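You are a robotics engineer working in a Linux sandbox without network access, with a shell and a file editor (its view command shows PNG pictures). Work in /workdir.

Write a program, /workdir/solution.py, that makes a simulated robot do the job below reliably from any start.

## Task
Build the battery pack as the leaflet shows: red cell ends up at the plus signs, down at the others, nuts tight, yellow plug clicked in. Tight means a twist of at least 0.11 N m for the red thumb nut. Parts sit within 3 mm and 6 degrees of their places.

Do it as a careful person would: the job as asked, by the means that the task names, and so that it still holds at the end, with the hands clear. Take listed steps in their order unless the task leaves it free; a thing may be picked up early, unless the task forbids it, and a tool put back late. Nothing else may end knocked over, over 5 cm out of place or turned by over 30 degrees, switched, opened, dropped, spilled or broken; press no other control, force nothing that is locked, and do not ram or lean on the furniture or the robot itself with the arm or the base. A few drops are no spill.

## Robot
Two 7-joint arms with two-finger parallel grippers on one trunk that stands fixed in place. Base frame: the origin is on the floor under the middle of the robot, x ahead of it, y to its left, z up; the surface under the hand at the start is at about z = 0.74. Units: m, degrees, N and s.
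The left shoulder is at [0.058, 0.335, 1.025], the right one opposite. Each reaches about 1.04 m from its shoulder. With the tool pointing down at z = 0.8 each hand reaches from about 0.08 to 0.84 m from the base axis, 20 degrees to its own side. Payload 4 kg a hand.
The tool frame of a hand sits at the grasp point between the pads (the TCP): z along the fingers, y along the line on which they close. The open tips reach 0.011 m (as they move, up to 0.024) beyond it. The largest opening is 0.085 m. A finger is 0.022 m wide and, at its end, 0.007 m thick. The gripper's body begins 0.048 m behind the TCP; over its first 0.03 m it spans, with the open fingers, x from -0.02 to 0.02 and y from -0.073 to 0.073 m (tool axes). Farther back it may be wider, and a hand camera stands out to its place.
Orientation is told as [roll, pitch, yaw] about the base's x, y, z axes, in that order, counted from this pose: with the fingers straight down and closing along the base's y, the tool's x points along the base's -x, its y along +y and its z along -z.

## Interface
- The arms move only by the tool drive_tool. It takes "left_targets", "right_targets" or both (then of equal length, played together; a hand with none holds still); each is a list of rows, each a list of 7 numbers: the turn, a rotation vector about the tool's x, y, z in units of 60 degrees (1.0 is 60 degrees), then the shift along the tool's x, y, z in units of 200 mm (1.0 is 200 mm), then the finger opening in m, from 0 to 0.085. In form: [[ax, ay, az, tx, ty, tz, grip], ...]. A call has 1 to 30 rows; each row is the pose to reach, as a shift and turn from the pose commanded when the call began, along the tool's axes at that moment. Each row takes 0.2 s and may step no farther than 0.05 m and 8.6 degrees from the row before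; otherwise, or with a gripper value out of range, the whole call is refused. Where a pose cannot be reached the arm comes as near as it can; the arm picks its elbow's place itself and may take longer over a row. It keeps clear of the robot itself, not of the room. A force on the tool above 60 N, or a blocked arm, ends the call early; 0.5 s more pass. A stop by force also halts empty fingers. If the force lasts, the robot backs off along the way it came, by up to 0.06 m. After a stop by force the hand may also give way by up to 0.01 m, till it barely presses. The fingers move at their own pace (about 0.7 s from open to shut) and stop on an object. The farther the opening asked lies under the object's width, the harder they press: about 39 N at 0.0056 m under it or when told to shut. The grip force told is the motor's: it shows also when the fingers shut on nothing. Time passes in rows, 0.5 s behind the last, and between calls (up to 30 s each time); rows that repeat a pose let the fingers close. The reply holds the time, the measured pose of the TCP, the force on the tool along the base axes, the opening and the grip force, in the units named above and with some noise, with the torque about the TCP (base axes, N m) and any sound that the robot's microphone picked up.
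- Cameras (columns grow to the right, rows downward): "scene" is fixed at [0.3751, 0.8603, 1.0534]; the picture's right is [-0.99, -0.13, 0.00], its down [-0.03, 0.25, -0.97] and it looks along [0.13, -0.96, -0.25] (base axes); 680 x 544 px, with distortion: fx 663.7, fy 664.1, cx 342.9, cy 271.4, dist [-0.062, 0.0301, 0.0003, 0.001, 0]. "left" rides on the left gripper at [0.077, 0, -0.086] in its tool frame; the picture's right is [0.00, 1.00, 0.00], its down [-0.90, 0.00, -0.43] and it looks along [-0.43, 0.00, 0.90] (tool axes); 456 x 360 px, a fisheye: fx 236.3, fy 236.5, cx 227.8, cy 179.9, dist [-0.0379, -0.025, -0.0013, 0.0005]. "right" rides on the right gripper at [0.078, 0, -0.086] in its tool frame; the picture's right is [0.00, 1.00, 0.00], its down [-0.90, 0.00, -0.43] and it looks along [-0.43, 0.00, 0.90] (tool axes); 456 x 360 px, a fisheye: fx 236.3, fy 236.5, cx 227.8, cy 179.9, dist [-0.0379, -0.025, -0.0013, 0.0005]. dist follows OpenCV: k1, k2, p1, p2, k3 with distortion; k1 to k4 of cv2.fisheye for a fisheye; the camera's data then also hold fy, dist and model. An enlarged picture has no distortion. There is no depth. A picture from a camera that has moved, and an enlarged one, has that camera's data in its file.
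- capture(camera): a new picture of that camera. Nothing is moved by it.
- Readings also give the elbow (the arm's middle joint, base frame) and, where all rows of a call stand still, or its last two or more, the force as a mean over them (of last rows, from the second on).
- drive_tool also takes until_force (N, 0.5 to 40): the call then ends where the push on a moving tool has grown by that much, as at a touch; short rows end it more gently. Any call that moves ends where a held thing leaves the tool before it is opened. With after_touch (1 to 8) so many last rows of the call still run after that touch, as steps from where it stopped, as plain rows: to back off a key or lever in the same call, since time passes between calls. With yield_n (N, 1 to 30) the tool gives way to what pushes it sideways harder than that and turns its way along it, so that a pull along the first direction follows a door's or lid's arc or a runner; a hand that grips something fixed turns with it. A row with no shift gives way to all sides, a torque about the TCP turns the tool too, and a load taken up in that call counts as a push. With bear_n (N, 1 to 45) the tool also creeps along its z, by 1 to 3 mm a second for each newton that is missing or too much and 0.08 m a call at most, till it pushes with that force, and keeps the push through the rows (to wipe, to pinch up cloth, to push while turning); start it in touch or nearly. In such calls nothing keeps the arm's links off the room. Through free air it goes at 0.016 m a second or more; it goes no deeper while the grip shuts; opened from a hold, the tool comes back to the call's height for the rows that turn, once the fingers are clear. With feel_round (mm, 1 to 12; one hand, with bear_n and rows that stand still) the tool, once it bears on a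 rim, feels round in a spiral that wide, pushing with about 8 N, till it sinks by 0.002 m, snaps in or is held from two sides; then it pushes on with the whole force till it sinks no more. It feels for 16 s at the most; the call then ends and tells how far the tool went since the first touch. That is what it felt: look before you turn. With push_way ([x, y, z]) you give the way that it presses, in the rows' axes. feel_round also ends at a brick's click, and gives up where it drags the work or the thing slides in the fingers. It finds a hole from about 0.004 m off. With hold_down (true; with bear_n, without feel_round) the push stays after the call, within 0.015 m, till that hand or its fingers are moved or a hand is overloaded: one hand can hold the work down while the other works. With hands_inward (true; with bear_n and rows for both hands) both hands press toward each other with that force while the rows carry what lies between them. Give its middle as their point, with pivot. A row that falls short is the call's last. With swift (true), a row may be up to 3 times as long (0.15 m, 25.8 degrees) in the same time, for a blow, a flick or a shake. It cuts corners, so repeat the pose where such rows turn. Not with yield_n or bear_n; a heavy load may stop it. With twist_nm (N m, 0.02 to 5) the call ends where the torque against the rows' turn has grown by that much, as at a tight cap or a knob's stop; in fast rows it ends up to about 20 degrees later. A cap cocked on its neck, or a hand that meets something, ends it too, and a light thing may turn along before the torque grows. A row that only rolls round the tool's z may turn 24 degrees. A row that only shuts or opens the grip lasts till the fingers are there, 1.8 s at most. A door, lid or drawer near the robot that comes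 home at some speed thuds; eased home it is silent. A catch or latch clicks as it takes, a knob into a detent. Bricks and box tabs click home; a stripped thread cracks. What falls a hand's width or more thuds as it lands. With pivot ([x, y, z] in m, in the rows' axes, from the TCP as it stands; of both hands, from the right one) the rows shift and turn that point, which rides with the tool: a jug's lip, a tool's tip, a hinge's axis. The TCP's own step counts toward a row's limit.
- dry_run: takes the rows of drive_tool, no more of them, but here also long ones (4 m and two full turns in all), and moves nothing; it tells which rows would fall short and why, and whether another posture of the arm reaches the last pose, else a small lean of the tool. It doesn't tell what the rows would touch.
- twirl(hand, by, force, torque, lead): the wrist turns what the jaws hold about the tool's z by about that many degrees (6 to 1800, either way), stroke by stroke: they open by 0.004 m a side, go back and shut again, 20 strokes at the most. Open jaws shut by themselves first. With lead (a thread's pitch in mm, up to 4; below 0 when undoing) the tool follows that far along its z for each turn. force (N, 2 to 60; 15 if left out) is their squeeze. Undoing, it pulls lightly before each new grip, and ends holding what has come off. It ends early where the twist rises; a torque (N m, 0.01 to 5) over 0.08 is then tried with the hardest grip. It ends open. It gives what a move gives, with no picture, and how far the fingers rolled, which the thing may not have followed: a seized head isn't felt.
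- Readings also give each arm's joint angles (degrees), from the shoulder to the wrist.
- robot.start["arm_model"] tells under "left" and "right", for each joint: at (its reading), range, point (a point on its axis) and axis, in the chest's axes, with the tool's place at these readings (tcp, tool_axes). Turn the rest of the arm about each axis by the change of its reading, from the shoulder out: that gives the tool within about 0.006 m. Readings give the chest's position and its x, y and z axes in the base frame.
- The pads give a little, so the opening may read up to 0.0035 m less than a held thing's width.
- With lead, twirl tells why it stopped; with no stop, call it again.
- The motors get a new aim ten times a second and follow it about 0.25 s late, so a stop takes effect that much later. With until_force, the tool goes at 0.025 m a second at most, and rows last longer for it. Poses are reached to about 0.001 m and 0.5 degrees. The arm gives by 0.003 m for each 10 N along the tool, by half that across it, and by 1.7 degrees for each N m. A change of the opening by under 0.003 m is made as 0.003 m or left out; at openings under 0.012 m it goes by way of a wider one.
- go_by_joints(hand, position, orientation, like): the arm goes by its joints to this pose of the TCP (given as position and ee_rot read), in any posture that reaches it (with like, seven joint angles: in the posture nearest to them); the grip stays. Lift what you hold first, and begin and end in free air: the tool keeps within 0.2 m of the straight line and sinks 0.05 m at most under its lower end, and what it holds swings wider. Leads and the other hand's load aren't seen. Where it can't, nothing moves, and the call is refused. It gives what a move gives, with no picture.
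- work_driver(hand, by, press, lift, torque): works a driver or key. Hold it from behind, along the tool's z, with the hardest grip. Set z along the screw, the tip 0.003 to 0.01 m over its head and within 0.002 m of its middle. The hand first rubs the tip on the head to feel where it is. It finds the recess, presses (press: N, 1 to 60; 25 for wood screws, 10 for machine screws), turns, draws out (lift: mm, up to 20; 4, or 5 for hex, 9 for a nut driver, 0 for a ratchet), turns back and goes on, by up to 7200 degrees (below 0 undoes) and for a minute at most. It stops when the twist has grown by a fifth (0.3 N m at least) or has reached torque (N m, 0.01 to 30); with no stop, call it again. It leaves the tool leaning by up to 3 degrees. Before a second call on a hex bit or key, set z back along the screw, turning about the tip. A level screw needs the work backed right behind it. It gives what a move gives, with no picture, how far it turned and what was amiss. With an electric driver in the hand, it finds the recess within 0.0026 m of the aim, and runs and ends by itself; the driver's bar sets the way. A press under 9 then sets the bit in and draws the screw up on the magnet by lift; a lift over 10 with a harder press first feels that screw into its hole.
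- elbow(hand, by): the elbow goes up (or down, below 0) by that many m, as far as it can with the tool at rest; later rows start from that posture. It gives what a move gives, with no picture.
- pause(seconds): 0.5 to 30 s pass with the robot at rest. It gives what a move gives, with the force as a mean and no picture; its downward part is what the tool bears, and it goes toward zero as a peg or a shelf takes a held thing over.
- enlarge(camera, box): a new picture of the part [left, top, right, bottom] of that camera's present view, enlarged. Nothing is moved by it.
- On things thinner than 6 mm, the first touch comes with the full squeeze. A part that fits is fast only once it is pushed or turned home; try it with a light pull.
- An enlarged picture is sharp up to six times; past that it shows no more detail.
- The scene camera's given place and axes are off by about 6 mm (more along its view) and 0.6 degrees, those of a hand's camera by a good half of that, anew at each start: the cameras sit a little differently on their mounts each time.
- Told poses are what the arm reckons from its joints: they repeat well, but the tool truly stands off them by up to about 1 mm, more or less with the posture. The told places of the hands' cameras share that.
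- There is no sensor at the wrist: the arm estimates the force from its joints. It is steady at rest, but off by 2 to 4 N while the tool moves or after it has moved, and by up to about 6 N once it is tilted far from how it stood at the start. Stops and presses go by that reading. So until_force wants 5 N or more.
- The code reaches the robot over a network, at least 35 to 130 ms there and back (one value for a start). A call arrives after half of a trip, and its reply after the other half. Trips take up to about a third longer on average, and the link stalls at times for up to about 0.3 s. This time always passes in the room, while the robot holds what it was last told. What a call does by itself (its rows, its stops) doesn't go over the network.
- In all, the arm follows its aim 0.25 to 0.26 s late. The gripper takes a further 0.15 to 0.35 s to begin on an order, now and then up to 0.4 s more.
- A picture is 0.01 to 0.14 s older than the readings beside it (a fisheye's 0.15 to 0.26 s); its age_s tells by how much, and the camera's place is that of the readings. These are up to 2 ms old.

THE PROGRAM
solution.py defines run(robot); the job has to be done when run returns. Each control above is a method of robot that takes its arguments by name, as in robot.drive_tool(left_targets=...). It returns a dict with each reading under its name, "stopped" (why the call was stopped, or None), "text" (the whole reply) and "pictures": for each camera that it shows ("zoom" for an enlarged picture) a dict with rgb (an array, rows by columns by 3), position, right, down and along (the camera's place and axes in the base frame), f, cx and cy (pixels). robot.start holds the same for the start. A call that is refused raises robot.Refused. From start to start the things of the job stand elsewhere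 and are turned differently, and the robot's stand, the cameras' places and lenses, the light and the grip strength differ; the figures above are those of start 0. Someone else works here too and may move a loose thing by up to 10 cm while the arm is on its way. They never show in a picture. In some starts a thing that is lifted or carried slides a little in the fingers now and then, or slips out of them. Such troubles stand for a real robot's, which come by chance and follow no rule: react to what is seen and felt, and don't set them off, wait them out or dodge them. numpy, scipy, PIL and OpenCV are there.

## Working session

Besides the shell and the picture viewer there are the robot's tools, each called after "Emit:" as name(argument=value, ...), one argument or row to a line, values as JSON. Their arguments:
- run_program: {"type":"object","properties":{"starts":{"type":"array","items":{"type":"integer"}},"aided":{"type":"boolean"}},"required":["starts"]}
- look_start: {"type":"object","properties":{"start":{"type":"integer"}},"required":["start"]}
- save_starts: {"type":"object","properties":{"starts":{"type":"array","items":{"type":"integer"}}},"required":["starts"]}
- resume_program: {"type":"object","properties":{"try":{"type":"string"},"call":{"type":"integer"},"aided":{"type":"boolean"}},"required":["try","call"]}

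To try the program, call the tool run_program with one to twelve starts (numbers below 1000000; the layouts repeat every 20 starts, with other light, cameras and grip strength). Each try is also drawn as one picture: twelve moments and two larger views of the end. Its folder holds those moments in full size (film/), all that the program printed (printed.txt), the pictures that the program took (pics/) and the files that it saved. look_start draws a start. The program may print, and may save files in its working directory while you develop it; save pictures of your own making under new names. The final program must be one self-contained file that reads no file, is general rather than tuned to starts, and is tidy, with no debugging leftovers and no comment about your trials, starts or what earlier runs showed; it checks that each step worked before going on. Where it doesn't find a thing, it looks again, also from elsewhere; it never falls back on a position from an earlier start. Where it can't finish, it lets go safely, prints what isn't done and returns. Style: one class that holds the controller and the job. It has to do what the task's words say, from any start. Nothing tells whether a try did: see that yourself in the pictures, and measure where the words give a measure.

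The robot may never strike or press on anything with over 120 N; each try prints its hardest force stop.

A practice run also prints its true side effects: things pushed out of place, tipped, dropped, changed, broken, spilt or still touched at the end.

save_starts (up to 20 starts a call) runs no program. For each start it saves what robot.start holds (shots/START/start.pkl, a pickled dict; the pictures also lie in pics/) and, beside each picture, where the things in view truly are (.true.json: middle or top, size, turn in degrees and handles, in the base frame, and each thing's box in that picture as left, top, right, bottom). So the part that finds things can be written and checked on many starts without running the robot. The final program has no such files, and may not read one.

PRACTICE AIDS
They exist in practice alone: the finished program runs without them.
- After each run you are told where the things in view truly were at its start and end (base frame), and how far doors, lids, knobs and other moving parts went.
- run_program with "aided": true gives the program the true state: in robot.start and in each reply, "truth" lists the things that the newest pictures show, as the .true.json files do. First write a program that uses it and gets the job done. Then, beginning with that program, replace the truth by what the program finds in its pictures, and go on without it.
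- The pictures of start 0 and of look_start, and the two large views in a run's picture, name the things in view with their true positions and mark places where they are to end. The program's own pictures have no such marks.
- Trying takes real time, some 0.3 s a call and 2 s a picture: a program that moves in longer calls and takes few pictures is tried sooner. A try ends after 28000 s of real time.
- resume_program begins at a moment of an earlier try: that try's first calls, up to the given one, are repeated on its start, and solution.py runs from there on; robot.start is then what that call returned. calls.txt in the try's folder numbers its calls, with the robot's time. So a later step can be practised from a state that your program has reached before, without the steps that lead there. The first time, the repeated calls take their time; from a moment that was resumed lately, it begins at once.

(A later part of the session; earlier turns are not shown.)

```bash
cd /workdir && sed -n 1,460p dev/p2_job.py
```

```text
class PackBuilder:
    """Drives the two arms and builds the pack. A step that doesn't work raises RuntimeError."""

    def __init__(self, robot):
        self.robot, self.readings = robot, robot.start
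        self.opening = dict.fromkeys(SIDES, WIDEST)
        self.aim = {hand: self.tool(hand) for hand in SIDES}
        self.held = dict.fromkeys(SIDES)
        self.cameras = {hand: SimpleNamespace(lens=robot.start["pictures"][hand], correction=np.eye(4), gains=1,
                                              mount=inverse(self.tool(hand)) @ told_pose(robot.start["pictures"][hand]))
                        for hand in SIDES}
        self.holder = pose((0.55, 0, BENCH_HEIGHT), turn(-90 * Z))
        self.leaflet = np.zeros((0, 3))
        self.pack = HOLDER_POINTS
        self.plus, self.fitted, self.bumps, self.spilled, self.wound = [], [], [], set(), set(SIDES)
        self.located = self.over_seat = self.entered = self.snapped = False
        self.variation = 0

    # Moving the arms.

    def call(self, control, **arguments):
        reply = getattr(self.robot, control)(**arguments)
        self.readings = {**self.readings, **reply}
        self.snapped |= any(row.startswith("heard") and ("snap" in row or "click" in row)
                            for row in reply["text"].splitlines())
        return reply

    def tool(self, hand):
        axes = Rotation.from_euler("xyz", self.readings[hand + "_ee_rot"], degrees=True).as_matrix()
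        return pose(self.readings[hand + "_position"], axes @ DOWN)

    def height(self, frame):
        return (frame[2, 3] - self.holder[2, 3]) / MM

    def drive(self, hand, path, pressing=False, **options):
        """Runs the tool through the poses and tells whether it was stopped at a touch.

        Rows count from the commanded pose, which is reckoned along as the aim. The readings correct
        that reckoning in free air, but not while the tool may be pressing on something.
        """
        for first in range(0, len(path), 30):
            targets = path[first:first + 30]
            steps = [inverse(self.aim[hand]) @ target for target in targets]
            rows = [np.r_[rotation_of(step[:3, :3]) / 60, step[:3, 3] / 0.2, self.opening[hand] * MM].tolist()
                    for step in steps]
            reply = self.call("drive_tool", **{hand + "_targets": rows}, **options)
            stopped, limited, tool = reply["stopped"], "out of reach" in reply["text"], self.tool(hand)
            distance, angle = gap(targets[-1], tool)
            trust = 1 if stopped or limited else 0 if pressing else 1 if distance > 1.5 or angle > 0.9 else 0.25
            self.aim[hand] = between(targets[-1], tool, trust)
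            if stopped and "held thing" in stopped:
                self.call("pause", seconds=0.5)
            fell_short = limited and (distance > 10 or angle > 5)
            if fell_short or self.readings[hand + "_joint angles"][5] < 0:
                self.wound.add(hand)
            self.check_hold(hand)
            if fell_short:
                raise RuntimeError(f"the {hand} arm is at its limit")
            if stopped and not options:
                raise RuntimeError(f"the {hand} arm was {stopped}")
            if stopped:
                return True
        return False

    def move(self, hand, target, step=25, rest=0, **options):
        return self.drive(hand, line(self.aim[hand], target, step) + [target] * rest, **options)

    def bear(self, hand, force, rows=15, **options):
        """Pushes straight down. The push stays on afterwards."""
        self.drive(hand, [self.aim[hand]] * rows, bear_n=force, push_way=(-self.aim[hand][2, :3]).tolist(), **options)
        self.aim[hand] = raised(self.tool(hand), -GIVE * self.readings[hand + "_contact_force"][2])

    def lift(self, hand, millimetres, rest=0):
        """Goes straight up from where the tool is, however hard it was pressing."""
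        tool = self.tool(hand)
        target = within_reach(hand, raised(tool, millimetres), FULL_REACH)
        self.drive(hand, [tool] + line(tool, target, 10) + [target] * rest)
        if gap(self.tool(hand), target)[0] > 4:
            self.move(hand, target, rest=rest)

    def settle(self, hand, target):
        for allowed in (0.8, 0.8, 2):
            self.move(hand, target, rest=1)
            distance, angle = gap(self.tool(hand), target)
            if distance < allowed and angle < allowed / 2:
                return
        raise RuntimeError(f"the {hand} hand doesn't reach its place")

    def route(self, hand, target, level):
        """A path to a target on which hand and part cross the bench at a level or above it.

        Large moves and turns are made well in front of the leaflet, and in the lane if a part is held.
        """
        def aloft(tool):
            low = (apply(tool, bulk)[:, 2].min() - self.holder[2, 3]) / MM
            return within_reach(hand, raised(tool, max(level - low, 0)), FULL_REACH)

        def withdrawn(tool):
            across = (inverse(self.holder) @ tool)[1, 3]
            depth = across - PARTS[held.kind].lane * MM if held else max(across, tool[0, 3] - 0.56, 0)
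            return pose(tool[:3, 3] - depth * self.holder[:3, 1], tool[:3, :3])

        held, here, bulk = self.held[hand], self.aim[hand], hand_corners(self.opening[hand])
        step = 22 if held else 40
        if held:
            bulk = np.vstack([bulk, apply(inverse(held.grasp), block(*PARTS[held.kind].extent))])
        if gap(here, self.aim[OTHER[hand]])[0] < 95:
            here = here @ placed(z=-60)
        roll = SIDES[hand] * self.readings[hand + "_joint angles"][6]
        winding = (twist_and_swing(target, middle_twist(hand, target))[0]
                   - twist_and_swing(here, middle_twist(hand, here) - roll)[0])
        out, back = [aloft(here)], [aloft(target)]
        if abs(winding) > 20 or np.linalg.norm((target - here)[:2, 3]) > 70 * MM:
            out, back = out + [withdrawn(out[0])], [withdrawn(back[0])] + back
        stops, points = out + back, [self.aim[hand], here, out[0]]
        for start, end in zip(stops, stops[1:]):
            points += map(aloft, line(start, end, step, winding if start is out[-1] else 0, 7.4))
        legs = [(start, end) for start, end in zip(points, points[1:] + [target]) if max(gap(start, end)) > 0.1]
        return [tool for start, end in legs for tool in line(start, end, step + 6)]

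    def travel(self, hand, target):
        """Goes over everything on the bench. A part is carried gently, and no higher than it has to be."""
        def free(tool):
            return min(clearance(fixtures, tool, held.width),
                       distances(fixtures, tool @ inverse(held.grasp), PARTS[held.kind].extent).min()) > 7

        held, start, fixtures = self.held[hand], self.aim[hand], self.fixtures()
        for level in LEVELS if held else LEVELS[-1:]:
            path = self.route(hand, target, level)
            if held and all(free(tool) for tool, following in zip([start] + path, path)
                            if np.linalg.norm((following - start)[:2, 3]) > MM):
                break
        self.drive(hand, path + [target] * 3)

    def park(self, hand):
        place = PARKING * [1, SIDES[hand], 1]
        if np.linalg.norm(self.tool(hand)[:3, 3] - place) > 20 * MM:
            self.travel(hand, pose(place, tool_axes(PARKED_TWIST * SIDES[hand])))

    def unwind(self):
        """Parks each arm whose joints may be wound up, and gives it a posture that leaves them room."""
        while self.wound:
            hand = min(self.wound)
            self.attempt(self.park, hand)
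            self.wound.remove(hand)
            with suppress(self.robot.Refused):
                self.call("go_by_joints", hand=hand, position=(PARKING * [1, SIDES[hand], 1]).tolist(),
                          orientation=[0, 0, PARKED_TWIST * SIDES[hand]], like=PARKED_JOINTS)
                self.aim[hand] = self.tool(hand)

    def make_room_for(self, hand):
        self.park(OTHER[hand])

    def set_fingers(self, hand, opening):
        self.opening[hand] = opening
        self.drive(hand, [self.aim[hand]], pressing=True)

    def take_hold(self, kind, choice):
        hand = choice.hand
        self.set_fingers(hand, 0)
        if not -4 < self.readings[hand + "_opening"] / MM - choice.width < 2.5:
            self.set_fingers(hand, choice.width + PLAY)
            self.move(hand, self.aim[hand] @ placed(z=-40))
            raise RuntimeError(f"the {hand} hand missed the {kind}")
        self.held[hand] = SimpleNamespace(kind=kind, width=choice.width, grasp=choice.grasp, troubles=0)

    def check_hold(self, hand):
        held = self.held[hand]
        if held and self.readings[hand + "_opening"] / MM < held.width - 6:
            self.held[hand] = None
            self.spilled.add(held.kind)
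            raise RuntimeError(f"the {held.kind} slipped out of the {hand} hand")

    def let_go(self, hand):
        width, self.held[hand] = self.held[hand].width, None
        self.set_fingers(hand, width + PLAY)

    def held_part(self, hand):
        return self.tool(hand) @ inverse(self.held[hand].grasp)

    # Choosing poses.

    def fixtures(self):
        return np.vstack([apply(self.holder, self.pack), self.leaflet, *self.bumps])

    def strain(self, hand, tool, opening, obstacles):
        """How awkward a tool pose is; infinite where it is out of reach or the hand would hit something."""
        reach = stretch(hand, tool)
        if not LEAST_REACH < reach <= FULL_REACH or wrist_bend(hand, tool) > 108:
            return np.inf
        room = clearance(obstacles, tool, opening)
        middle = middle_twist(hand, tool)
        twist = twist_and_swing(tool, middle)[0]
        return (np.inf if room < -1 else 4 * max(6 - room, 0) + max(reach - EASY_REACH, 0) / MM
                + 0.1 * max(abs(twist - middle) - 100, 0) + 2 * max(abs(twist - middle) - 150, 0))

    def best_grasp(self, hand, options, part, obstacles, later=None):
        """The easiest of the grasps of a part, or None. later(grasp, width) is the cost of what follows."""
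        best, least = None, np.inf
        for grasp, width, cost in sorted(options, key=lambda option: option[2]):
            if cost < least:
                cost += self.strain(hand, part @ grasp, width + PLAY, obstacles)
            if cost < least and later:
                cost += later(grasp, width)
            if cost < least:
                best, least = SimpleNamespace(hand=hand, grasp=grasp, width=width, cost=cost), cost
        return best

    def placing(self, hand, kind, seat, grasp, width):
        """The cost of setting a part on its seat with a grasp, and the easier way round to do it."""
        options, fixtures = [], self.fixtures()
        for yaw in (0, 180):
            option = turned_about(seat, seat[:3, 3], yaw * Z)
            tools = [raised(self.holder @ option @ grasp, above) for above in (0, PARTS[kind].stroke + 4)]
            options.append((sum(self.strain(hand, tool, width + PLAY, fixtures) for tool in tools), option))
        return min(options, key=lambda option: option[0])

    def vantage(self, hand, point, twist, height, slant=STEEP):
        """A free tool pose, as near the twist as can be, whose camera looks down on a point."""
        best, fixtures = (np.inf, None), self.fixtures()
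        for shift, extra in product((0, 60 * Y, -60 * Y, -70 * X, 120 * Y, -120 * Y), (0, 45, -45, 90, -90, 180)):
            axes = tool_axes(twist + extra)
            eye = point + MM * (height * (Z + slant * axes[:, 0]) + shift)
            tool = within_reach(hand, pose(eye - axes @ self.cameras[hand].mount[:3, 3], axes), about=point)
            cost = 0.1 * (abs(extra) + np.linalg.norm(shift))
            if cost < best[0]:
                best = min(best, (cost + self.strain(hand, tool, WIDEST + 20, fixtures), tool), key=lambda o: o[0])
        if best[1] is None:
            raise RuntimeError(f"the {hand} camera can't be brought over its aim")
        return best[1]

    # Seeing.

    def view(self, hand, picture):
        camera = self.cameras[hand]
        smooth = cv2.GaussianBlur((picture["rgb"] * camera.gains).astype(np.float32), (0, 0), 0.7)
        view = {**picture, "pose": told_pose(picture) @ camera.correction, "smooth": smooth}
        hands = [(self.tool(side), self.readings[side + "_opening"] / MM) for side in SIDES]
        return {**view, "fingers": finger_mask(view, hands)}

    def capture(self, hand):
        return self.view(hand, self.call("capture", camera=hand)["pictures"][hand])

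    def zoom(self, hand, points, margin=10):
        """An enlarged picture of the points."""
        camera = self.cameras[hand]
        pixels = project({**camera.lens, "pose": self.tool(hand) @ camera.mount @ camera.correction}, points)
        size = np.array(camera.lens["rgb"].shape[1::-1])
        low, high = np.clip(pixels.min(0), 0, size), np.clip(pixels.max(0), 0, size)
        half = int(np.clip((high - low).max() / 2 + margin, 38, size.min() / 2))
        middle = np.clip((low + high) / 2, half, size - half).astype(int)
        box = np.r_[middle - half, middle + half].tolist()
        return self.view(hand, self.call("enlarge", camera=hand, box=box)["pictures"]["zoom"])

    def close_ups(self, hand, kind, part):
        """Enlarged pictures of a part: one, or one for each half of a long part."""
        (start, end), width, heights = PARTS[kind].extent
        spans = [(start, 0), (0, end)] if end - start > 100 else [(start, end)]
        return [self.zoom(hand, apply(part, block(span, width, heights))) for span in spans]

    def plan_view(self, view, height, hidden_by=()):
        """A wide picture laid on a level over the bench, and where it shows that level."""
        level = raised(self.holder, height)
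        pixels = project(view, apply(level, PLAN))
        seen = ((pixels[..., 1] > 1) & (pixels[..., 1] < FINGER_ROW)
                & (np.linalg.norm(pixels - [view["cx"], view["cy"]], axis=2) < IMAGE_RADIUS)).astype(np.uint8)
        eye = apply(inverse(level), view["pose"][:3, 3])
        for points in hidden_by:
            points = apply(inverse(level), points)
            points = points[points[:, 2] < 0.9 * eye[2]]
            shadow = eye + (points - eye) * (eye[2] / (eye[2] - points[:, 2:]))
            corners = np.round((shadow - PLAN[0, 0])[:, :2] / MM / PLAN_STEP).astype(np.int32)
            cv2.fillConvexPoly(seen, cv2.convexHull(corners), 0)
        return sample(view["smooth"], pixels), seen > 0

    def bench_view(self, view, height, hidden_by=None):
        """A plan view without the leaflet, and without the pack or the given pieces of it."""
        pieces = [self.pack[self.pack[:, 2] > 7 * MM]] if hidden_by is None else hidden_by
        rgb, seen = self.plan_view(view, height, [self.leaflet] + [apply(self.holder, piece) for piece in pieces])
        return rgb, ~grown(~seen, 3)

    def spot(self, view, kind):
        """Rough poses of what may be loose parts of a kind in a wide picture.

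        One that has fallen may lie on the pack, and show larger or smaller than usual.
        """
        spec, hidden_by, leeway = PARTS[kind], None, (1, 1)
        if kind in self.spilled and kind != "frame":
            hidden_by = [apply(seat, block(*spec.extent)) for name, seat in self.fitted if name == kind]
            hidden_by, leeway = hidden_by + [SOCKET_SHAPE[0][0]], (0.2, 3)
        rgb, seen = self.bench_view(view, spec.seen_at, hidden_by)
        if kind == "frame":
            place, score = match_frame(rgb, seen)
            return [self.holder @ place] if score > 0.1 else []
        guesses, red = [], (likeness(rgb, "red") > 0.5) & seen
        for points, own in blobs((likeness(rgb, spec.colour) > 0.5) & seen):
            area, middle, yaw = len(points) * PLAN_STEP ** 2, points.mean(0), long_way(points)
            if leeway[0] * spec.area[0] < area < leeway[1] * spec.area[1]:
                red_end = PLAN[red & grown(own, 9)][:, :2] / MM
                if kind == "cell" and len(red_end):
                    yaw = np.degrees(np.arctan2(*(red_end.mean(0) - middle)[::-1]))
                guesses.append(placed(*middle, spec.lies_at, yaw) @ placed(x=-spec.middle))
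        return [self.holder @ guess for guess in sorted(guesses, key=lambda guess: np.linalg.norm(guess[:2, 3]))]

    def clutter(self, view, kind=None, part=None):
        """Points on the tops of the coloured things in a wide picture, apart from one part."""
        rgb, seen = self.bench_view(view, 11)
        found = [self.fixtures()]
        for colour, top in CLUTTER_HEIGHTS.items():
            for points, _ in blobs((likeness(rgb, colour) > 0.5) & seen):
                points = apply(self.holder, MM * np.c_[points, np.full(len(points), top)])
                if part is not None and (colour != "wood" or len(points) * PLAN_STEP ** 2 < 700):
                    points = points[beside(points, kind, part) > 6]
                found.append(points[::2])
        return np.vstack(found)

    def fit_loose(self, views, kind, guess, doubts=(0,), level=False):
        """The pose near a guess of a part that lies still, and the share of its outline that fits."""
        spec = PARTS[kind]
        starts = (guess @ placed(spec.middle, yaw=doubt) @ placed(x - spec.middle, y, 0, yaw)
                  for (x, y, yaw), doubt in product(NUDGES, doubts))
        return best_fit(views, spec.shape, starts, LEVEL_SLACK if level else (6, 6, spec.rise, 3, 3, 3))

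    def fit_fallen(self, views, kind, guess):
        """Like fit_loose, for a part that may lie any way up and on top of other things.

        Each view gives a start. One outline doesn't tell which way a part leans, so either way is tried.
        """
        spec, best = PARTS[kind], (guess, 0)
        centre = apply(guess, spec.centre)
        sight = views[0]["pose"][:3, 3] - centre
        places = [centre + MM * (1.6 * np.array([x, y, 0]) + rise * sight / sight[2])
                  for (x, y, yaw), rise in product(NUDGES, (0, 25, 55)) if not yaw]
        for view, stance in product(views, (np.zeros(3), *spec.stances)):
            yaws = range(0, 360, 45) if kind in ("nut", "plug") else (0, 180)
            starts = (pose(place, guess[:3, :3] @ turn(yaw * Z) @ turn(stance)) @ pose(-spec.centre)
                      for place, yaw in product(places, yaws))
            start, _ = best_fit([view], spec.shape, starts, (6, 6, 10, 3, 3, 3), reaches=(30, 20, 12, 6, 4, 3))
            lean = np.degrees(np.cross(start[:3, :3] @ turn(-stance) @ Z, Z))
            for share in (0, 1, 2):
                result = fit(views, spec.shape, turned_about(start, apply(start, spec.centre), share * lean), [6] * 6)
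                best = max(best, result, key=lambda result: result[1])
        part, quality = best
        if spec.face is not None and abs(tilt(kind, part) - 90) > 45:
            flipped = turned_about(part, apply(part, spec.centre), 180 * part[:3, 0])
            flipped, _ = fit(views, spec.shape, flipped, (6, 6, 6, 1, 1, 1))
            upright, inverted = sorted((part, flipped), key=lambda part: tilt(kind, part))
            part = upright if shows_face(views, kind, upright) else inverted
        lying = at_rest(kind, part, self.holder[2, 3])
        if abs(apply(lying, spec.centre) - apply(part, spec.centre))[2] < 3.5 * MM and gap(lying, part)[1] < 25:
            part, _ = fit(views, spec.shape, lying, LEVEL_SLACK)
        return part, quality

    def measure_held(self, hand):
        """Finds how the held part sits in the fingers; it may have slid or swung between them."""
        held, tool = self.held[hand], self.tool(hand)
        expected, pads = self.held_part(hand), apply(tool, 15 * MM * Z)
        starts = (raised(turned_about(expected, pads, swing * tool[:3, 1]), -slide)
                  for swing, slide in product((0, 12, -12, 30, -30), (0, 4, 8, -4, 13)))
        part, quality = best_fit(self.close_ups(hand, held.kind, expected), PARTS[held.kind].shape, starts,
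                                 (3, 1, 3, 0.7, 5, 0.7), tool[:3, :3])
        if quality < PARTS[held.kind].least_fit:
            raise RuntimeError(f"the {held.kind} can't be made out in the {hand} hand")
        held.grasp = inverse(part) @ tool
        return part

    # Getting to know the bench.

    def balance_colours(self, hand):
        """Makes the bench round the holder a plain grey, and returns the picture that this was judged by."""
        view = self.capture(hand)
        rgb, seen = self.plan_view(view, 0)
        near = (np.abs(PLAN[..., 0]) < 300 * MM) & (np.abs(PLAN[..., 1]) < 120 * MM)
        self.cameras[hand].gains *= BENCH_BRIGHTNESS / np.median(rgb[seen & near], axis=0)
        return self.view(hand, view)

    def find_holder(self):
        self.make_room_for("right")
        for x, y, lean in ((0.46, -0.03, 15), (0.52, -0.2, 20), (0.46, 0.14, 20), (0.38, -0.03, 0)):
            self.travel("right", pose((x, y, 1.03), tool_axes(0, -lean)))
            rgb, seen = self.plan_view(self.capture("right"), 12)
            place, score = match_holder(rgb, seen & (apply(self.holder, PLAN)[..., 0] < 0.84))
            if score > HOLDER_SCORE:
                self.holder = self.holder @ place
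                return
        raise RuntimeError("the holder wasn't found")

    def study_front(self):
        """Reads the signs and finds the leaflet. Tells for each pocket whether it has a plus sign."""
        for side, back, height in ((0, 55, 240), (50, 70, 270), (-50, 40, 220)):
            place = apply(self.holder, MM * np.array([side, -back, height]))
            self.travel("right", within_reach("right", pose(place, tool_axes(heading(self.holder) + 90, -27))))
            view = self.balance_colours("right")
            rgb, seen = self.plan_view(view, 12)
            place, score = match_holder(rgb, seen & (np.linalg.norm(PLAN, axis=2) < 180 * MM))
            if score < HOLDER_SCORE:
                continue
            self.holder = self.holder @ place
            leaflet = self.find_leaflet(view)
            face = self.zoom("right", apply(self.holder, block((-85, 85), (-18, -18), (5, 25))))
            signs = [project(face, apply(self.holder, block((x - 7, x + 7), (-18, -18), (5, 25), 1))) for x in POCKETS]
            plus = [likeness(sample(face["smooth"], sign[None]), "red").mean() > 0.08 for sign in signs]
            if leaflet is not None and sum(plus) == 3:
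                self.leaflet = apply(leaflet, LEAFLET_POINTS)
                return plus
        raise RuntimeError("the signs or the leaflet weren't made out")

    def find_leaflet(self, view):
        """The middle of the leaflet's foot, from its two large blue drawings, or None."""
        def patches(height):
            rgb, seen = self.plan_view(view, height)
            return [points.mean(0) for points, _ in blobs((likeness(rgb, "blue") > 0.5) & seen)
                    if len(points) * PLAN_STEP ** 2 > 1200]

        best, drawn = (330, None), (LEAFLET_DRAWINGS[1] - LEAFLET_DRAWINGS[0])[:2]
        for left, right in product(*map(patches, LEAFLET_DRAWINGS[:, 2])):
            yaw = np.degrees(np.arctan2(*(right - left)[::-1]) - np.arctan2(*drawn[::-1]))
            foot = placed(*(left + right) / 2, 0, yaw) @ placed(*-LEAFLET_DRAWINGS.mean(0)[:2])
            distance, angle = gap(foot, placed(y=LEAFLET_DISTANCE))
            oddness = distance + 6 * angle + 6 * abs(np.linalg.norm(right - left) - np.linalg.norm(drawn))
            if oddness < best[0]:
                best = oddness, self.holder @ foot
        return best[1]

    def contacts(self, view, leeway):
        """The contacts that are in plain sight: their places on the holder and their pixels.

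        All show about equally far from where they are expected, and by leeway millimetres at most.
        """
        warmth = view["smooth"][..., 0] - view["smooth"][..., 2]
        count, labels = cv2.connectedComponents((likeness(view["smooth"], "copper") > 0.5).astype(np.uint8))
        patches, matches = [labels == label for label in range(1, count) if np.sum(labels == label) > 100], []
        for x in POCKETS:
            rim = apply(self.holder, ring(x, CONTACT_HEIGHT, CONTACT_RADIUS))
            sight, expected = view["pose"][:3, 3] - rim.mean(0), project(view, rim).astype(np.float32)
            area = cv2.contourArea(expected)
            for patch in patches if sight[2] > 0.89 * np.linalg.norm(sight) else ():
                rows, columns = np.nonzero(cv2.dilate(patch.astype(np.uint8), np.ones((7, 7))))
                weights = np.clip((warmth[rows, columns] / np.median(warmth[patch]) - 0.15) / 0.7, 0, 1)
                pixel = np.average(np.c_[columns, rows], 0, weights)
                miss = (pixel - expected.mean(0)) * CONTACT_RADIUS / np.sqrt(area / np.pi)
                if 0.8 < weights.sum() / area < 1.15 and np.linalg.norm(miss) < leeway:
                    matches.append((miss, MM * np.array([x, 0, CONTACT_HEIGHT]), pixel))
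        return max(([match[1:] for match in matches if np.linalg.norm(match[0] - miss) < 8]
                    for miss in sorted((match[0] for match in matches), key=np.linalg.norm)), key=len, default=[])

    def calibrate(self, hand):
        """Finds the camera's true place on the hand, and the holder's on the bench, from views all round it."""
        def errors(change):
            correction, place = pose(MM * change[:3], turn(change[3:6])), holder @ placed(*change[6:])
            misses = [(project({**view, "pose": told_pose(view) @ correction}, apply(place, point)) - pixel)
                      / view["f"] * 800 for view, point, pixel in sightings]
            return np.r_[np.ravel(misses), change[:3] / 4, change[3:6] / 0.4, (place[2, 3] - BENCH_HEIGHT) / MM / 2]

        self.make_room_for(hand)
        holder, sightings, change = self.holder, [], np.zeros(10)
        camera = self.cameras[hand]
        for twist, along, across, height, lean in CALIBRATION_VIEWS:
```

```bash
cd /workdir && sed -n 460,920p dev/p2_job.py
```

```text
        for twist, along, across, height, lean in CALIBRATION_VIEWS:
            point = apply(self.holder, MM * np.array([along, across, CONTACT_HEIGHT]))
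            tool = self.vantage(hand, point, heading(self.holder) + 90 + twist * SIDES[hand], height)
            self.travel(hand, turned_about(tool, point, -lean * Y) if tool[2, 2] < -0.99 else tool)
            if not sightings:
                self.balance_colours(hand)
            leeway = 12 if sightings else 28
            view = self.zoom(hand, apply(self.holder, block((-72, 72), (-8, 8), (10, 10))), leeway)
            sightings += [(view, point, pixel) for point, pixel in self.contacts(view, leeway)]
            if len(sightings) > 3:
                change = least_squares(errors, change, loss="soft_l1").x
                camera.correction = pose(MM * change[:3], turn(change[3:6]))
                self.holder = holder @ placed(*change[6:])
        if len(sightings) < 16 or np.median(np.abs(errors(change))) > 1.5:
            raise RuntimeError(f"the {hand} camera couldn't be calibrated")

    def locate(self, hand, kind, seat):
        """Measures anew where the holder is, by its studs or its socket. It can shift a little in its nest."""
        features = {"plug": SOCKET_SHAPE, "nut": [STUD_SHAPE[int(seat[0, 3] > 0)]]}.get(kind, STUD_SHAPE)
        self.make_room_for(hand)
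        for aside in (-38, -45, -55) if self.held[hand] else (0, -20, -35):
            views = []
            for cloud, _, _ in features:
                top = apply(self.holder, [cloud[:, 0].mean(), aside * MM, max(cloud[:, 2].max(), 70 * MM)])
                self.travel(hand, self.vantage(hand, top, 90 * SIDES[hand], 170, slant=0))
                views.append(self.zoom(hand, apply(self.holder, cloud)))
            slack = (2, 2, 0.01, 0.01, 0.01, 1 if len(features) > 1 else 0.01)
            holder, quality = fit(views, features, self.holder, slack, reaches=(20, 12, 6, 4, 3))
            if quality > FAIR_FIT:
                self.holder, self.located = holder, True
                return
        raise RuntimeError("the holder couldn't be measured")

    # Fetching parts.

    def search(self, kind):
        """Looks round the bench and yields each loose part of a kind, with the things round it.

        After a fall it begins at the holder, where the part would be in the way.
        """
        tried = []
        for hand in sorted(SIDES, key=lambda hand: hand != PARTS[kind].side):
            for x, y in sorted(SURVEY_SPOTS[hand], key=lambda spot: kind in self.spilled and abs(spot[0])):
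                point = apply(self.holder, MM * np.array([x + 45 * self.variation, y - 30 * abs(self.variation), 0]))
                self.make_room_for(hand)
                self.travel(hand, self.vantage(hand, point, 90 * SIDES[hand], 370))
                for guess in self.spot(self.capture(hand), kind):
                    if all(gap(guess, other)[0] > 15 for other in tried):
                        tried.append(guess)
                        found = self.examine(hand, kind, guess)
                        if found:
                            yield found

    def examine(self, hand, kind, guess):
        """Measures a part from close above, if need be from two places. It may have been moved since it was spotted.

        One that has fallen is first looked at aslant, because a cell on end hardly shows from above.
        """
        def look(slant):
            twist = 90 * SIDES[hand] + 20 * self.variation
            self.travel(hand, self.vantage(hand, guess[:3, 3], twist, 290 if spec.long else 210, slant))
            return self.capture(hand)

        spec, fallen, quality = PARTS[kind], kind in self.spilled, 0
        for _ in range(2):
            wide = look(ASLANT if fallen else STEEP)
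            part = min(self.spot(wide, kind), key=lambda part: gap(part, guess)[0], default=None)
            if part is None or gap(part, guess)[0] > 130:
                return None
            moved, guess = gap(part, guess)[0] > 25, part
            if not moved:
                break
        corners = apply(guess, block(*spec.extent))
        if not fallen:
            views = [self.zoom(hand, corners)]
            part, quality = self.fit_loose(views, kind, guess, spec.doubts)
        if quality < GOOD_FIT or not shows_face(views, kind, part):
            views = [self.zoom(hand, corners, 35)]
            other = look(STEEP if fallen else ASLANT)
            wide = other if fallen else wide
            part, quality = self.fit_fallen(views + [self.zoom(hand, corners, 45)], kind, guess)
        centre = apply(inverse(self.holder) @ part, spec.centre)
        if quality < spec.least_fit or np.linalg.norm(self.pack - centre, axis=1).min() < 4 * MM:
            return None
        return SimpleNamespace(kind=kind, part=levelled(kind, part), obstacles=self.clutter(wide, kind, part))

    def pick(self, found, choice):
        """Takes a part up, after a last look from just above it unless the pack is in the way of that."""
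        hand, kind, upright = choice.hand, found.kind, tilt(found.kind, found.part) <= SLIGHT_TILT
        self.make_room_for(hand)
        self.opening[hand] = choice.width + PLAY
        self.travel(hand, within_reach(hand, raised(found.part @ choice.grasp, 50), FULL_REACH))
        part, quality = self.fit_loose(self.close_ups(hand, kind, found.part), kind, found.part, level=not upright)
        if quality < PARTS[kind].least_fit or gap(part, found.part)[0] > 6:
            if beside(apply(self.holder, self.pack), kind, found.part).min() > 20:
                raise RuntimeError(f"the {kind} is no longer where it was")
            part = found.part
        self.close_on(kind, levelled(kind, part) if upright else part, choice)
        self.lift(hand, 25)

    def close_on(self, kind, part, choice):
        """Comes down over a part and grips it. What the fingers meet on the way is kept clear of from then on."""
        hand, target = choice.hand, part @ choice.grasp
        over = within_reach(hand, raised(target, 20), FULL_REACH + 2 * MM)
        if not self.move(hand, over, step=5, until_force=10):
            self.settle(hand, over)
            self.move(hand, target, step=4, until_force=10)
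        if gap(self.tool(hand), target)[0] > 3:
            outside, tip = self.opening[hand] / 2 + 4, fingertip(self.opening[hand])
            self.bumps.append(apply(self.tool(hand), block((-7, 7), (-outside, outside), (tip, tip))))
            raise RuntimeError(f"the {hand} hand met something on its way to the {kind}")
        self.take_hold(kind, choice)

    def fetch(self, hand, kind, later=None, stance=np.eye(4)):
        """Takes up a part in its grip for assembly, after righting it or moving it to a better spot if need be."""
        def direct(part, obstacles):
            grips = GRIPS[kind][:1] if tilt(kind, part) <= SLIGHT_TILT else []
            return self.best_grasp(hand, grasps(grips, stance), part, obstacles, later)

        for _ in range(5):
            self.unwind()
            for found in self.search(kind):
                choice = direct(found.part, found.obstacles)
                if choice:
                    return self.pick(found, choice)
                if self.relay(found, direct):
                    break
            else:
                break
        self.bumps = []
        raise RuntimeError(f"no {kind} was found that can be picked up")

    def relay(self, found, direct):
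        """Moves a part to a free spot in front of the holder, as far upright as it can be turned on the way."""
        def awry(grasp, width):
            return righted(kind, grasp, width)[0]

        def later(spot, obstacles):
            next_choice = direct(levelled(kind, spot), obstacles)
            return next_choice.cost if next_choice else np.inf

        kind, part = found.kind, found.part
        options = list(chain(pinches(kind, part), grasps(GRIPS[kind] if tilt(kind, part) <= SLIGHT_TILT else [])))
        choices = [self.best_grasp(hand, options, part, found.obstacles, awry) for hand in SIDES]
        choice = min(filter(None, choices), key=lambda choice: choice.cost, default=None)
        spot = self.free_spot(choice.hand, kind, choice, later, part) if choice else None
        if spot is None:
            return False
        self.pick(found, choice)
        self.put_down(choice.hand, spot)
        return True

    def free_spot(self, hand, kind, hold, later=None, part=None):
        """Where in front of the holder a part can be put down with a hold, or None.

        later(spot, obstacles) is the cost of what follows if it is upright there, and part is where
        it lies now. If it isn't upright yet, the hand is left room to lean along the lane.
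        """
        self.make_room_for(hand)
        self.travel(hand, self.vantage(hand, apply(self.holder, (0, LANE * MM, 0)), 0, 330))
        view = self.capture(hand)
        rgb, seen = self.bench_view(view, 5)
        unsafe = apply(raised(self.holder, 10), PLAN[::3, ::3][(~seen | (rgb.mean(2) < 70))[::3, ::3]])
        obstacles, rest = self.clutter(view, kind, part), righted(kind, hold.grasp, hold.width)[1]
        best, blocked, upright = (np.inf, None), np.vstack([obstacles, unsafe]), tilt(kind, rest) <= SLIGHT_TILT
        for x, y in sorted(FREE_SPOTS, key=lambda spot: np.hypot(*spot)):
            for yaw in (0, 180, 90, 270) if upright else (0, 180):
                spot = self.holder @ placed(x, y, 0, yaw) @ rest
                if best[0] > 12 and beside(blocked, kind, spot).min() > 20:
                    cost = self.strain(hand, spot @ hold.grasp, hold.width + PLAY, obstacles)
                    if later and upright and cost < best[0]:
                        cost += later(spot, obstacles)
                    if cost < best[0]:
                        best = cost, spot
        return best[1]

    def put_down(self, hand, spot):
        held = self.held[hand]
        self.travel(hand, within_reach(hand, raised(spot @ held.grasp, 25), FULL_REACH))
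        self.move(hand, spot @ held.grasp, step=3, rest=1, pressing=True, until_force=12)
        self.let_go(hand)
        self.spilled.add(held.kind)
        self.lift(hand, 40)

    def set_aside(self, hand):
        held = self.held[hand]
        spot = self.free_spot(hand, held.kind, held)
        if spot is None:
            raise RuntimeError(f"there is no room to put the {held.kind} down")
        self.put_down(hand, spot)

    def fetch_upright(self, kind, seat):
        """The left hand picks a part up and offers it to the right, which takes the end that is to be on top."""
        def later(grasp, width):
            return self.placing("right", kind, seat, grasp, width)[0]

        stance = REVERSED if seat[2, 0] < 0 else np.eye(4)
        options = list(grasps([TAKING_GRIPS[kind]], stance @ inverse(UPRIGHT)))
        obstacles, offers = np.vstack([self.fixtures(), apply(self.holder, LOOSE_THINGS)]), []
        for height in (65, 80, 100, 135):
            meeting = self.holder @ placed(0, LANE, height) @ pose(axes=turn(-45 * Y)) @ stance
            taking = self.best_grasp("right", options, meeting, obstacles, later)
            offers += [(taking.cost + 0.3 * height, meeting, taking)] if taking else []
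        if not offers:
            raise RuntimeError(f"the {kind}'s place is out of reach")
        _, meeting, taking = min(offers, key=lambda offer: offer[0])
        if not self.held["left"]:
            self.fetch("left", kind, stance=stance)
        self.park("right")
        self.travel("left", meeting @ self.held["left"].grasp)
        part = self.measure_held("left")
        self.opening["right"] = taking.width + 18
        self.travel("right", part @ taking.grasp @ placed(z=-70))
        self.move("right", part @ taking.grasp @ placed(z=-35), rest=3)
        starts = (raised(part, rise) for rise in (0, 3, -3, -7))
        part, quality = best_fit(self.close_ups("right", kind, part), PARTS[kind].shape, starts, (2, 2, 2, 2, 2, 2))
        self.check_hold("left")
        if quality < PARTS[kind].least_fit:
            raise RuntimeError(f"the right hand doesn't see the offered {kind}")
        target = part @ taking.grasp
        self.settle("right", target @ placed(z=-22))
        if self.move("right", target, step=4, until_force=10):
            raise RuntimeError(f"the right hand met something on its way to the offered {kind}")
        self.check_hold("left")
        self.take_hold(kind, taking)
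        self.let_go("left")
        self.park("left")

    # Assembling.

    def fitter(self, kind, seat):
        """The hand that sets a part. A nut is turned by the left hand where that reaches it well."""
        top = self.holder @ seat @ next(grasps(GRIPS["nut"]))[0]
        by_left = kind == "nut" and stretch("left", top) < max(stretch("right", top), EASY_REACH)
        return "left" if by_left else "right"

    def line_up(self, hand, kind, seat):
        """Measures the held part in front of its seat, and brings it to just above the seat's rim."""
        held, spec = self.held[hand], PARTS[kind]
        if kind == "nut":
            goal = raised(self.holder @ seat, spec.thread)
            goal = turned_about(goal, goal[:3, 3], (120 * SIDES[hand] - twist_and_swing(goal @ held.grasp, 0)[0]) * Z)
            goal = within_reach(hand, goal @ held.grasp, FULL_REACH, goal[:3, 3]) @ inverse(held.grasp)
        else:
            goal = self.holder @ self.placing(hand, kind, seat, held.grasp, held.width)[1]
        hovering = raised(goal, spec.stroke + 14)
        in_lane, close_by = (pose(y * MM * self.holder[:3, 1]) @ hovering for y in (spec.lane, -42))
        self.make_room_for(hand)
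        self.travel(hand, within_reach(hand, in_lane @ held.grasp, FULL_REACH))
        self.measure_held(hand)
        target = goal @ held.grasp
        if clearance(self.fixtures(), target, held.width + PLAY) < -4:
            raise RuntimeError(f"the {kind} sits askew in the {hand} hand")
        self.over_seat, self.located = True, False
        self.move(hand, close_by @ held.grasp, step=15)
        over = within_reach(hand, hovering @ held.grasp, FULL_REACH)
        path = line(self.aim[hand], over, 5) + line(over, raised(target, spec.dip + 9), 5)
        if self.drive(hand, path, until_force=12):
            raise RuntimeError(f"something is in the way of the {kind}")
        self.settle(hand, raised(target, spec.dip + 7))
        return goal

    def shortfall(self, hand, goal):
        """By how many millimetres the held part is above a goal, at its higher end."""
        corners = block(*PARTS[self.held[hand].kind].extent)
        return (apply(self.held_part(hand), corners) - apply(goal, corners))[:, 2].max() / MM

    def enter(self, hand, goal):
        """Dips the held part past the rim of its seat, too lightly to jam it, till it finds the way in.

        As a last resort the hand feels round with it, unless it is long enough to be cocked by that.
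        """
        held, spec = self.held[hand], PARTS[self.held[hand].kind]
        self.snapped = False
        for x, y in DIPS:
            high, low = (placed(x, y, spec.dip + above) @ goal @ held.grasp for above in (7, 0))
            self.drive(hand, [high] * 3 + line(high, low, 1.5) + [low] * 2, pressing=True)
            if self.shortfall(hand, goal) < spec.dip + spec.lag:
                return placed(x / 2, y / 2) @ goal
        if not spec.long:
            self.bear(hand, 10, rows=2, feel_round=3)
        if self.shortfall(hand, goal) > spec.dip + spec.lag:
            self.lift(hand, spec.stroke - spec.dip + 10)
            raise RuntimeError(f"the {held.kind} doesn't find its way into its seat")
        return pose(np.r_[self.held_part(hand)[:2, 3], goal[2, 3]], goal[:3, :3])

    def push_home(self, hand, goal):
        """Lowers the held part to its goal, and pushes where it sticks. The plug has to click."""
        held = self.held[hand]
        self.entered = True
        self.move(hand, raised(goal @ held.grasp, -3), step=3, pressing=True, until_force=10)
        for force in PARTS[held.kind].pushes:
            if self.shortfall(hand, goal) > 2.8 or (held.kind == "plug" and not self.snapped):
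                self.bear(hand, force)

    def tighten(self, hand):
        """Takes the nut anew by its middle if it has shifted in the fingers, and screws it down."""
        nut, tool = self.held_part(hand), self.tool(hand)
        centred = nut[:3, 3] + next(grasps(GRIPS["nut"]))[0][2, 3] * Z
        centred = within_reach(hand, pose(centred, tool_axes(twist_and_swing(tool, 0)[0])), FULL_REACH, nut[:3, 3])
        distance, angle = gap(tool, centred)
        if distance > 1.5 or angle > 2:
            self.let_go(hand)
            self.settle(hand, centred)
        self.held[hand] = None
        for _ in range(5):
            stopped = self.call("twirl", hand=hand, by=1800, lead=THREAD_PITCH, torque=TIGHTENING_TORQUE)["stopped"]
            tight = "torque asked for" in (stopped or "")
            if tight:
                break
        self.aim[hand] = self.tool(hand)
        self.set_fingers(hand, 30)
        if not tight:
            raise RuntimeError("the nut doesn't get tight")

    def find_at_seat(self, views, kind, seat):
        """The pose of a part in or over its seat, and whether it sits right; None if no such part shows.

        Sideways there is more leeway, because the holder can shift a little in its nest.
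        """
        spec, goal = PARTS[kind], self.holder @ seat
        starts = (raised(goal, above) for above in np.arange(0, spec.stroke + spec.thread + 3, 4))
        part, quality = best_fit(views, spec.shows, starts, (1, 1, 3, 1.5, 1.5, 2), reaches=(16, 8, 4, 3))
        if quality < (GOOD_FIT if kind in ("frame", "nut") else FAIR_FIT):
            return None, False
        points = np.vstack([points for points, _, facing in spec.shows if facing is None or goal[2, :3] @ facing > 0])
        return part, np.all(np.abs(apply(part, points) - apply(goal, points)) < MM * np.array([5, 5, 3.2]))

    def look_over_seat(self, hand, kind, seat):
        """Like find_at_seat, with views from above and from the front."""
        views, above = [], apply(self.holder, [seat[0, 3], 0, max(seat[2, 3], 60 * MM)])
        self.make_room_for(hand)
        for twist, slant in ((90, STEEP), (0, 0.4)):
            self.travel(hand, self.vantage(hand, above, twist * SIDES[hand], 180, slant))
            views += self.close_ups(hand, kind, self.holder @ seat)
        return self.find_at_seat(views, kind, seat)

    def retake(self, hand, kind, seat):
        """Grips a part that was left at its seat, if there is one. Gives its goal if it is past the rim.

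        Otherwise it is lifted off. A part that has been pushed in is never pulled, lest the pack come along.
        """
        spec, (part, _) = PARTS[kind], self.look_over_seat(hand, kind, seat)
        if part is None:
            return None
        goal = raised(self.holder @ seat, spec.thread)
        rise = self.height(part) - self.height(goal)
        standing = pose(part[:3, 3], goal[:3, :3])
        grip, stance = (TAKING_GRIPS[kind], inverse(pose(axes=seat[:3, :3]))) if kind in TAKING_GRIPS else (
            GRIPS[kind][0], np.eye(4))
        choice = self.best_grasp(hand, grasps([grip], stance), standing, self.fixtures())
        if choice is None:
            raise RuntimeError(f"the {kind} can't be gripped where it is")
        self.opening[hand] = choice.width + PLAY
        self.travel(hand, within_reach(hand, raised(standing @ choice.grasp, 45), FULL_REACH))
        self.close_on(kind, standing, choice)
        if self.entered or rise < spec.dip + spec.lag:
            return raised(standing, -max(rise, 0))
        self.lift(hand, spec.stroke + 10)
        return None

    def install(self, kind, seat):
        """Brings a part to its seat, fastens it and looks whether it sits right."""
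        hand, goal = self.fitter(kind, seat), None
        if self.over_seat and not self.held[hand]:
            goal = self.retake(hand, kind, seat)
        if goal is None:
            self.over_seat = self.entered = False
            if not self.located:
                self.locate(hand, kind, seat)
            if not self.held[hand] and kind in TAKING_GRIPS:
                self.fetch_upright(kind, seat)
            elif not self.held[hand] and kind == "nut":
                self.fetch(hand, kind)
            elif not self.held[hand]:
                self.fetch(hand, kind, lambda grasp, width: self.placing(hand, kind, seat, grasp, width)[0])
            goal = self.enter(hand, self.line_up(hand, kind, seat))
        self.push_home(hand, goal)
        if kind == "nut":
            self.tighten(hand)
        else:
            self.let_go(hand)
        self.lift(hand, 45, rest=3)
        views = self.close_ups(hand, kind, self.holder @ seat)
        if not (self.find_at_seat(views, kind, seat)[1] or self.look_over_seat(hand, kind, seat)[1]):
            raise RuntimeError(f"the {kind} isn't seen in its seat")

    def recover(self, giving_up=False):
        """After a mishap: a hold that has failed twice is given up, so that the part is taken anew."""
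        if all(self.held.values()):
            self.let_go("left")
        for hand, held in self.held.items():
            if held and self.entered:
                self.let_go(hand)
        self.unwind()
        for hand, held in self.held.items():
            if held:
                held.troubles += 1
                if held.troubles > 1 or giving_up:
                    self.over_seat = False
                    self.set_aside(hand)

    def attempt(self, action, *arguments):
        """Runs an action and tells whether it worked."""
        try:
            action(*arguments)
        except (RuntimeError, self.robot.Refused) as trouble:
            print(f"Trouble: {trouble}.")
            return False
        return True

    def complete(self, kind, seat):
        self.over_seat, self.entered, self.bumps = False, False, []
        for variation in VARIATIONS:
            self.variation = variation
            if self.attempt(self.install, kind, seat):
                self.fitted.append((kind, seat))
                self.pack = np.vstack([self.pack, apply(seat, block(*PARTS[kind].extent, 6))])
                return True
            self.attempt(self.recover)
        return False

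    def prepare(self):
        """Finds the holder, reads its signs and calibrates the cameras."""
        self.unwind()
        self.find_holder()
        self.plus = self.study_front()
        self.calibrate("right")
        holder = self.holder
        self.calibrate("left")
        self.holder = holder

    def steps(self):
        """The leaflet's steps: each part with its seat in the holder's frame."""
        red_up, red_down = placed(z=CONTACT_HEIGHT + 21) @ UPRIGHT, placed(z=CONTACT_HEIGHT + 21.8) @ UPRIGHT @ REVERSED
        return ([("cell", placed(x) @ red_up) for x, plus in zip(POCKETS, self.plus) if plus]
                + [("cell", placed(x) @ red_down) for x, plus in zip(POCKETS, self.plus) if not plus]
                + [("frame", placed(z=FRAME_SEAT))]
                + [("link", placed(x, 0, LINK_SEAT)) for x in POCKETS.reshape(3, 2).mean(1)]
                + [("cover", placed(z=COVER_SEAT))]
                + [("nut", placed(x, 0, NUT_SEAT)) for x in STUDS]
                + [("plug", placed(SOCKET, 0, SOCKET_TOP) @ UPRIGHT)])

    def build(self):
        if self.attempt(self.prepare) or self.attempt(self.prepare):
            steps = self.steps()
            while steps and self.complete(*steps[0]):
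                del steps[0]
            print("Not fitted: " + ", ".join(kind for kind, _ in steps) + "." if steps else "The pack is built.")
        else:
            print("Nothing is fitted: the holder couldn't be measured.")
        self.attempt(self.recover, True)
        for hand in SIDES:
            self.attempt(self.park, hand)


def run(robot):
    PackBuilder(robot).build()
```

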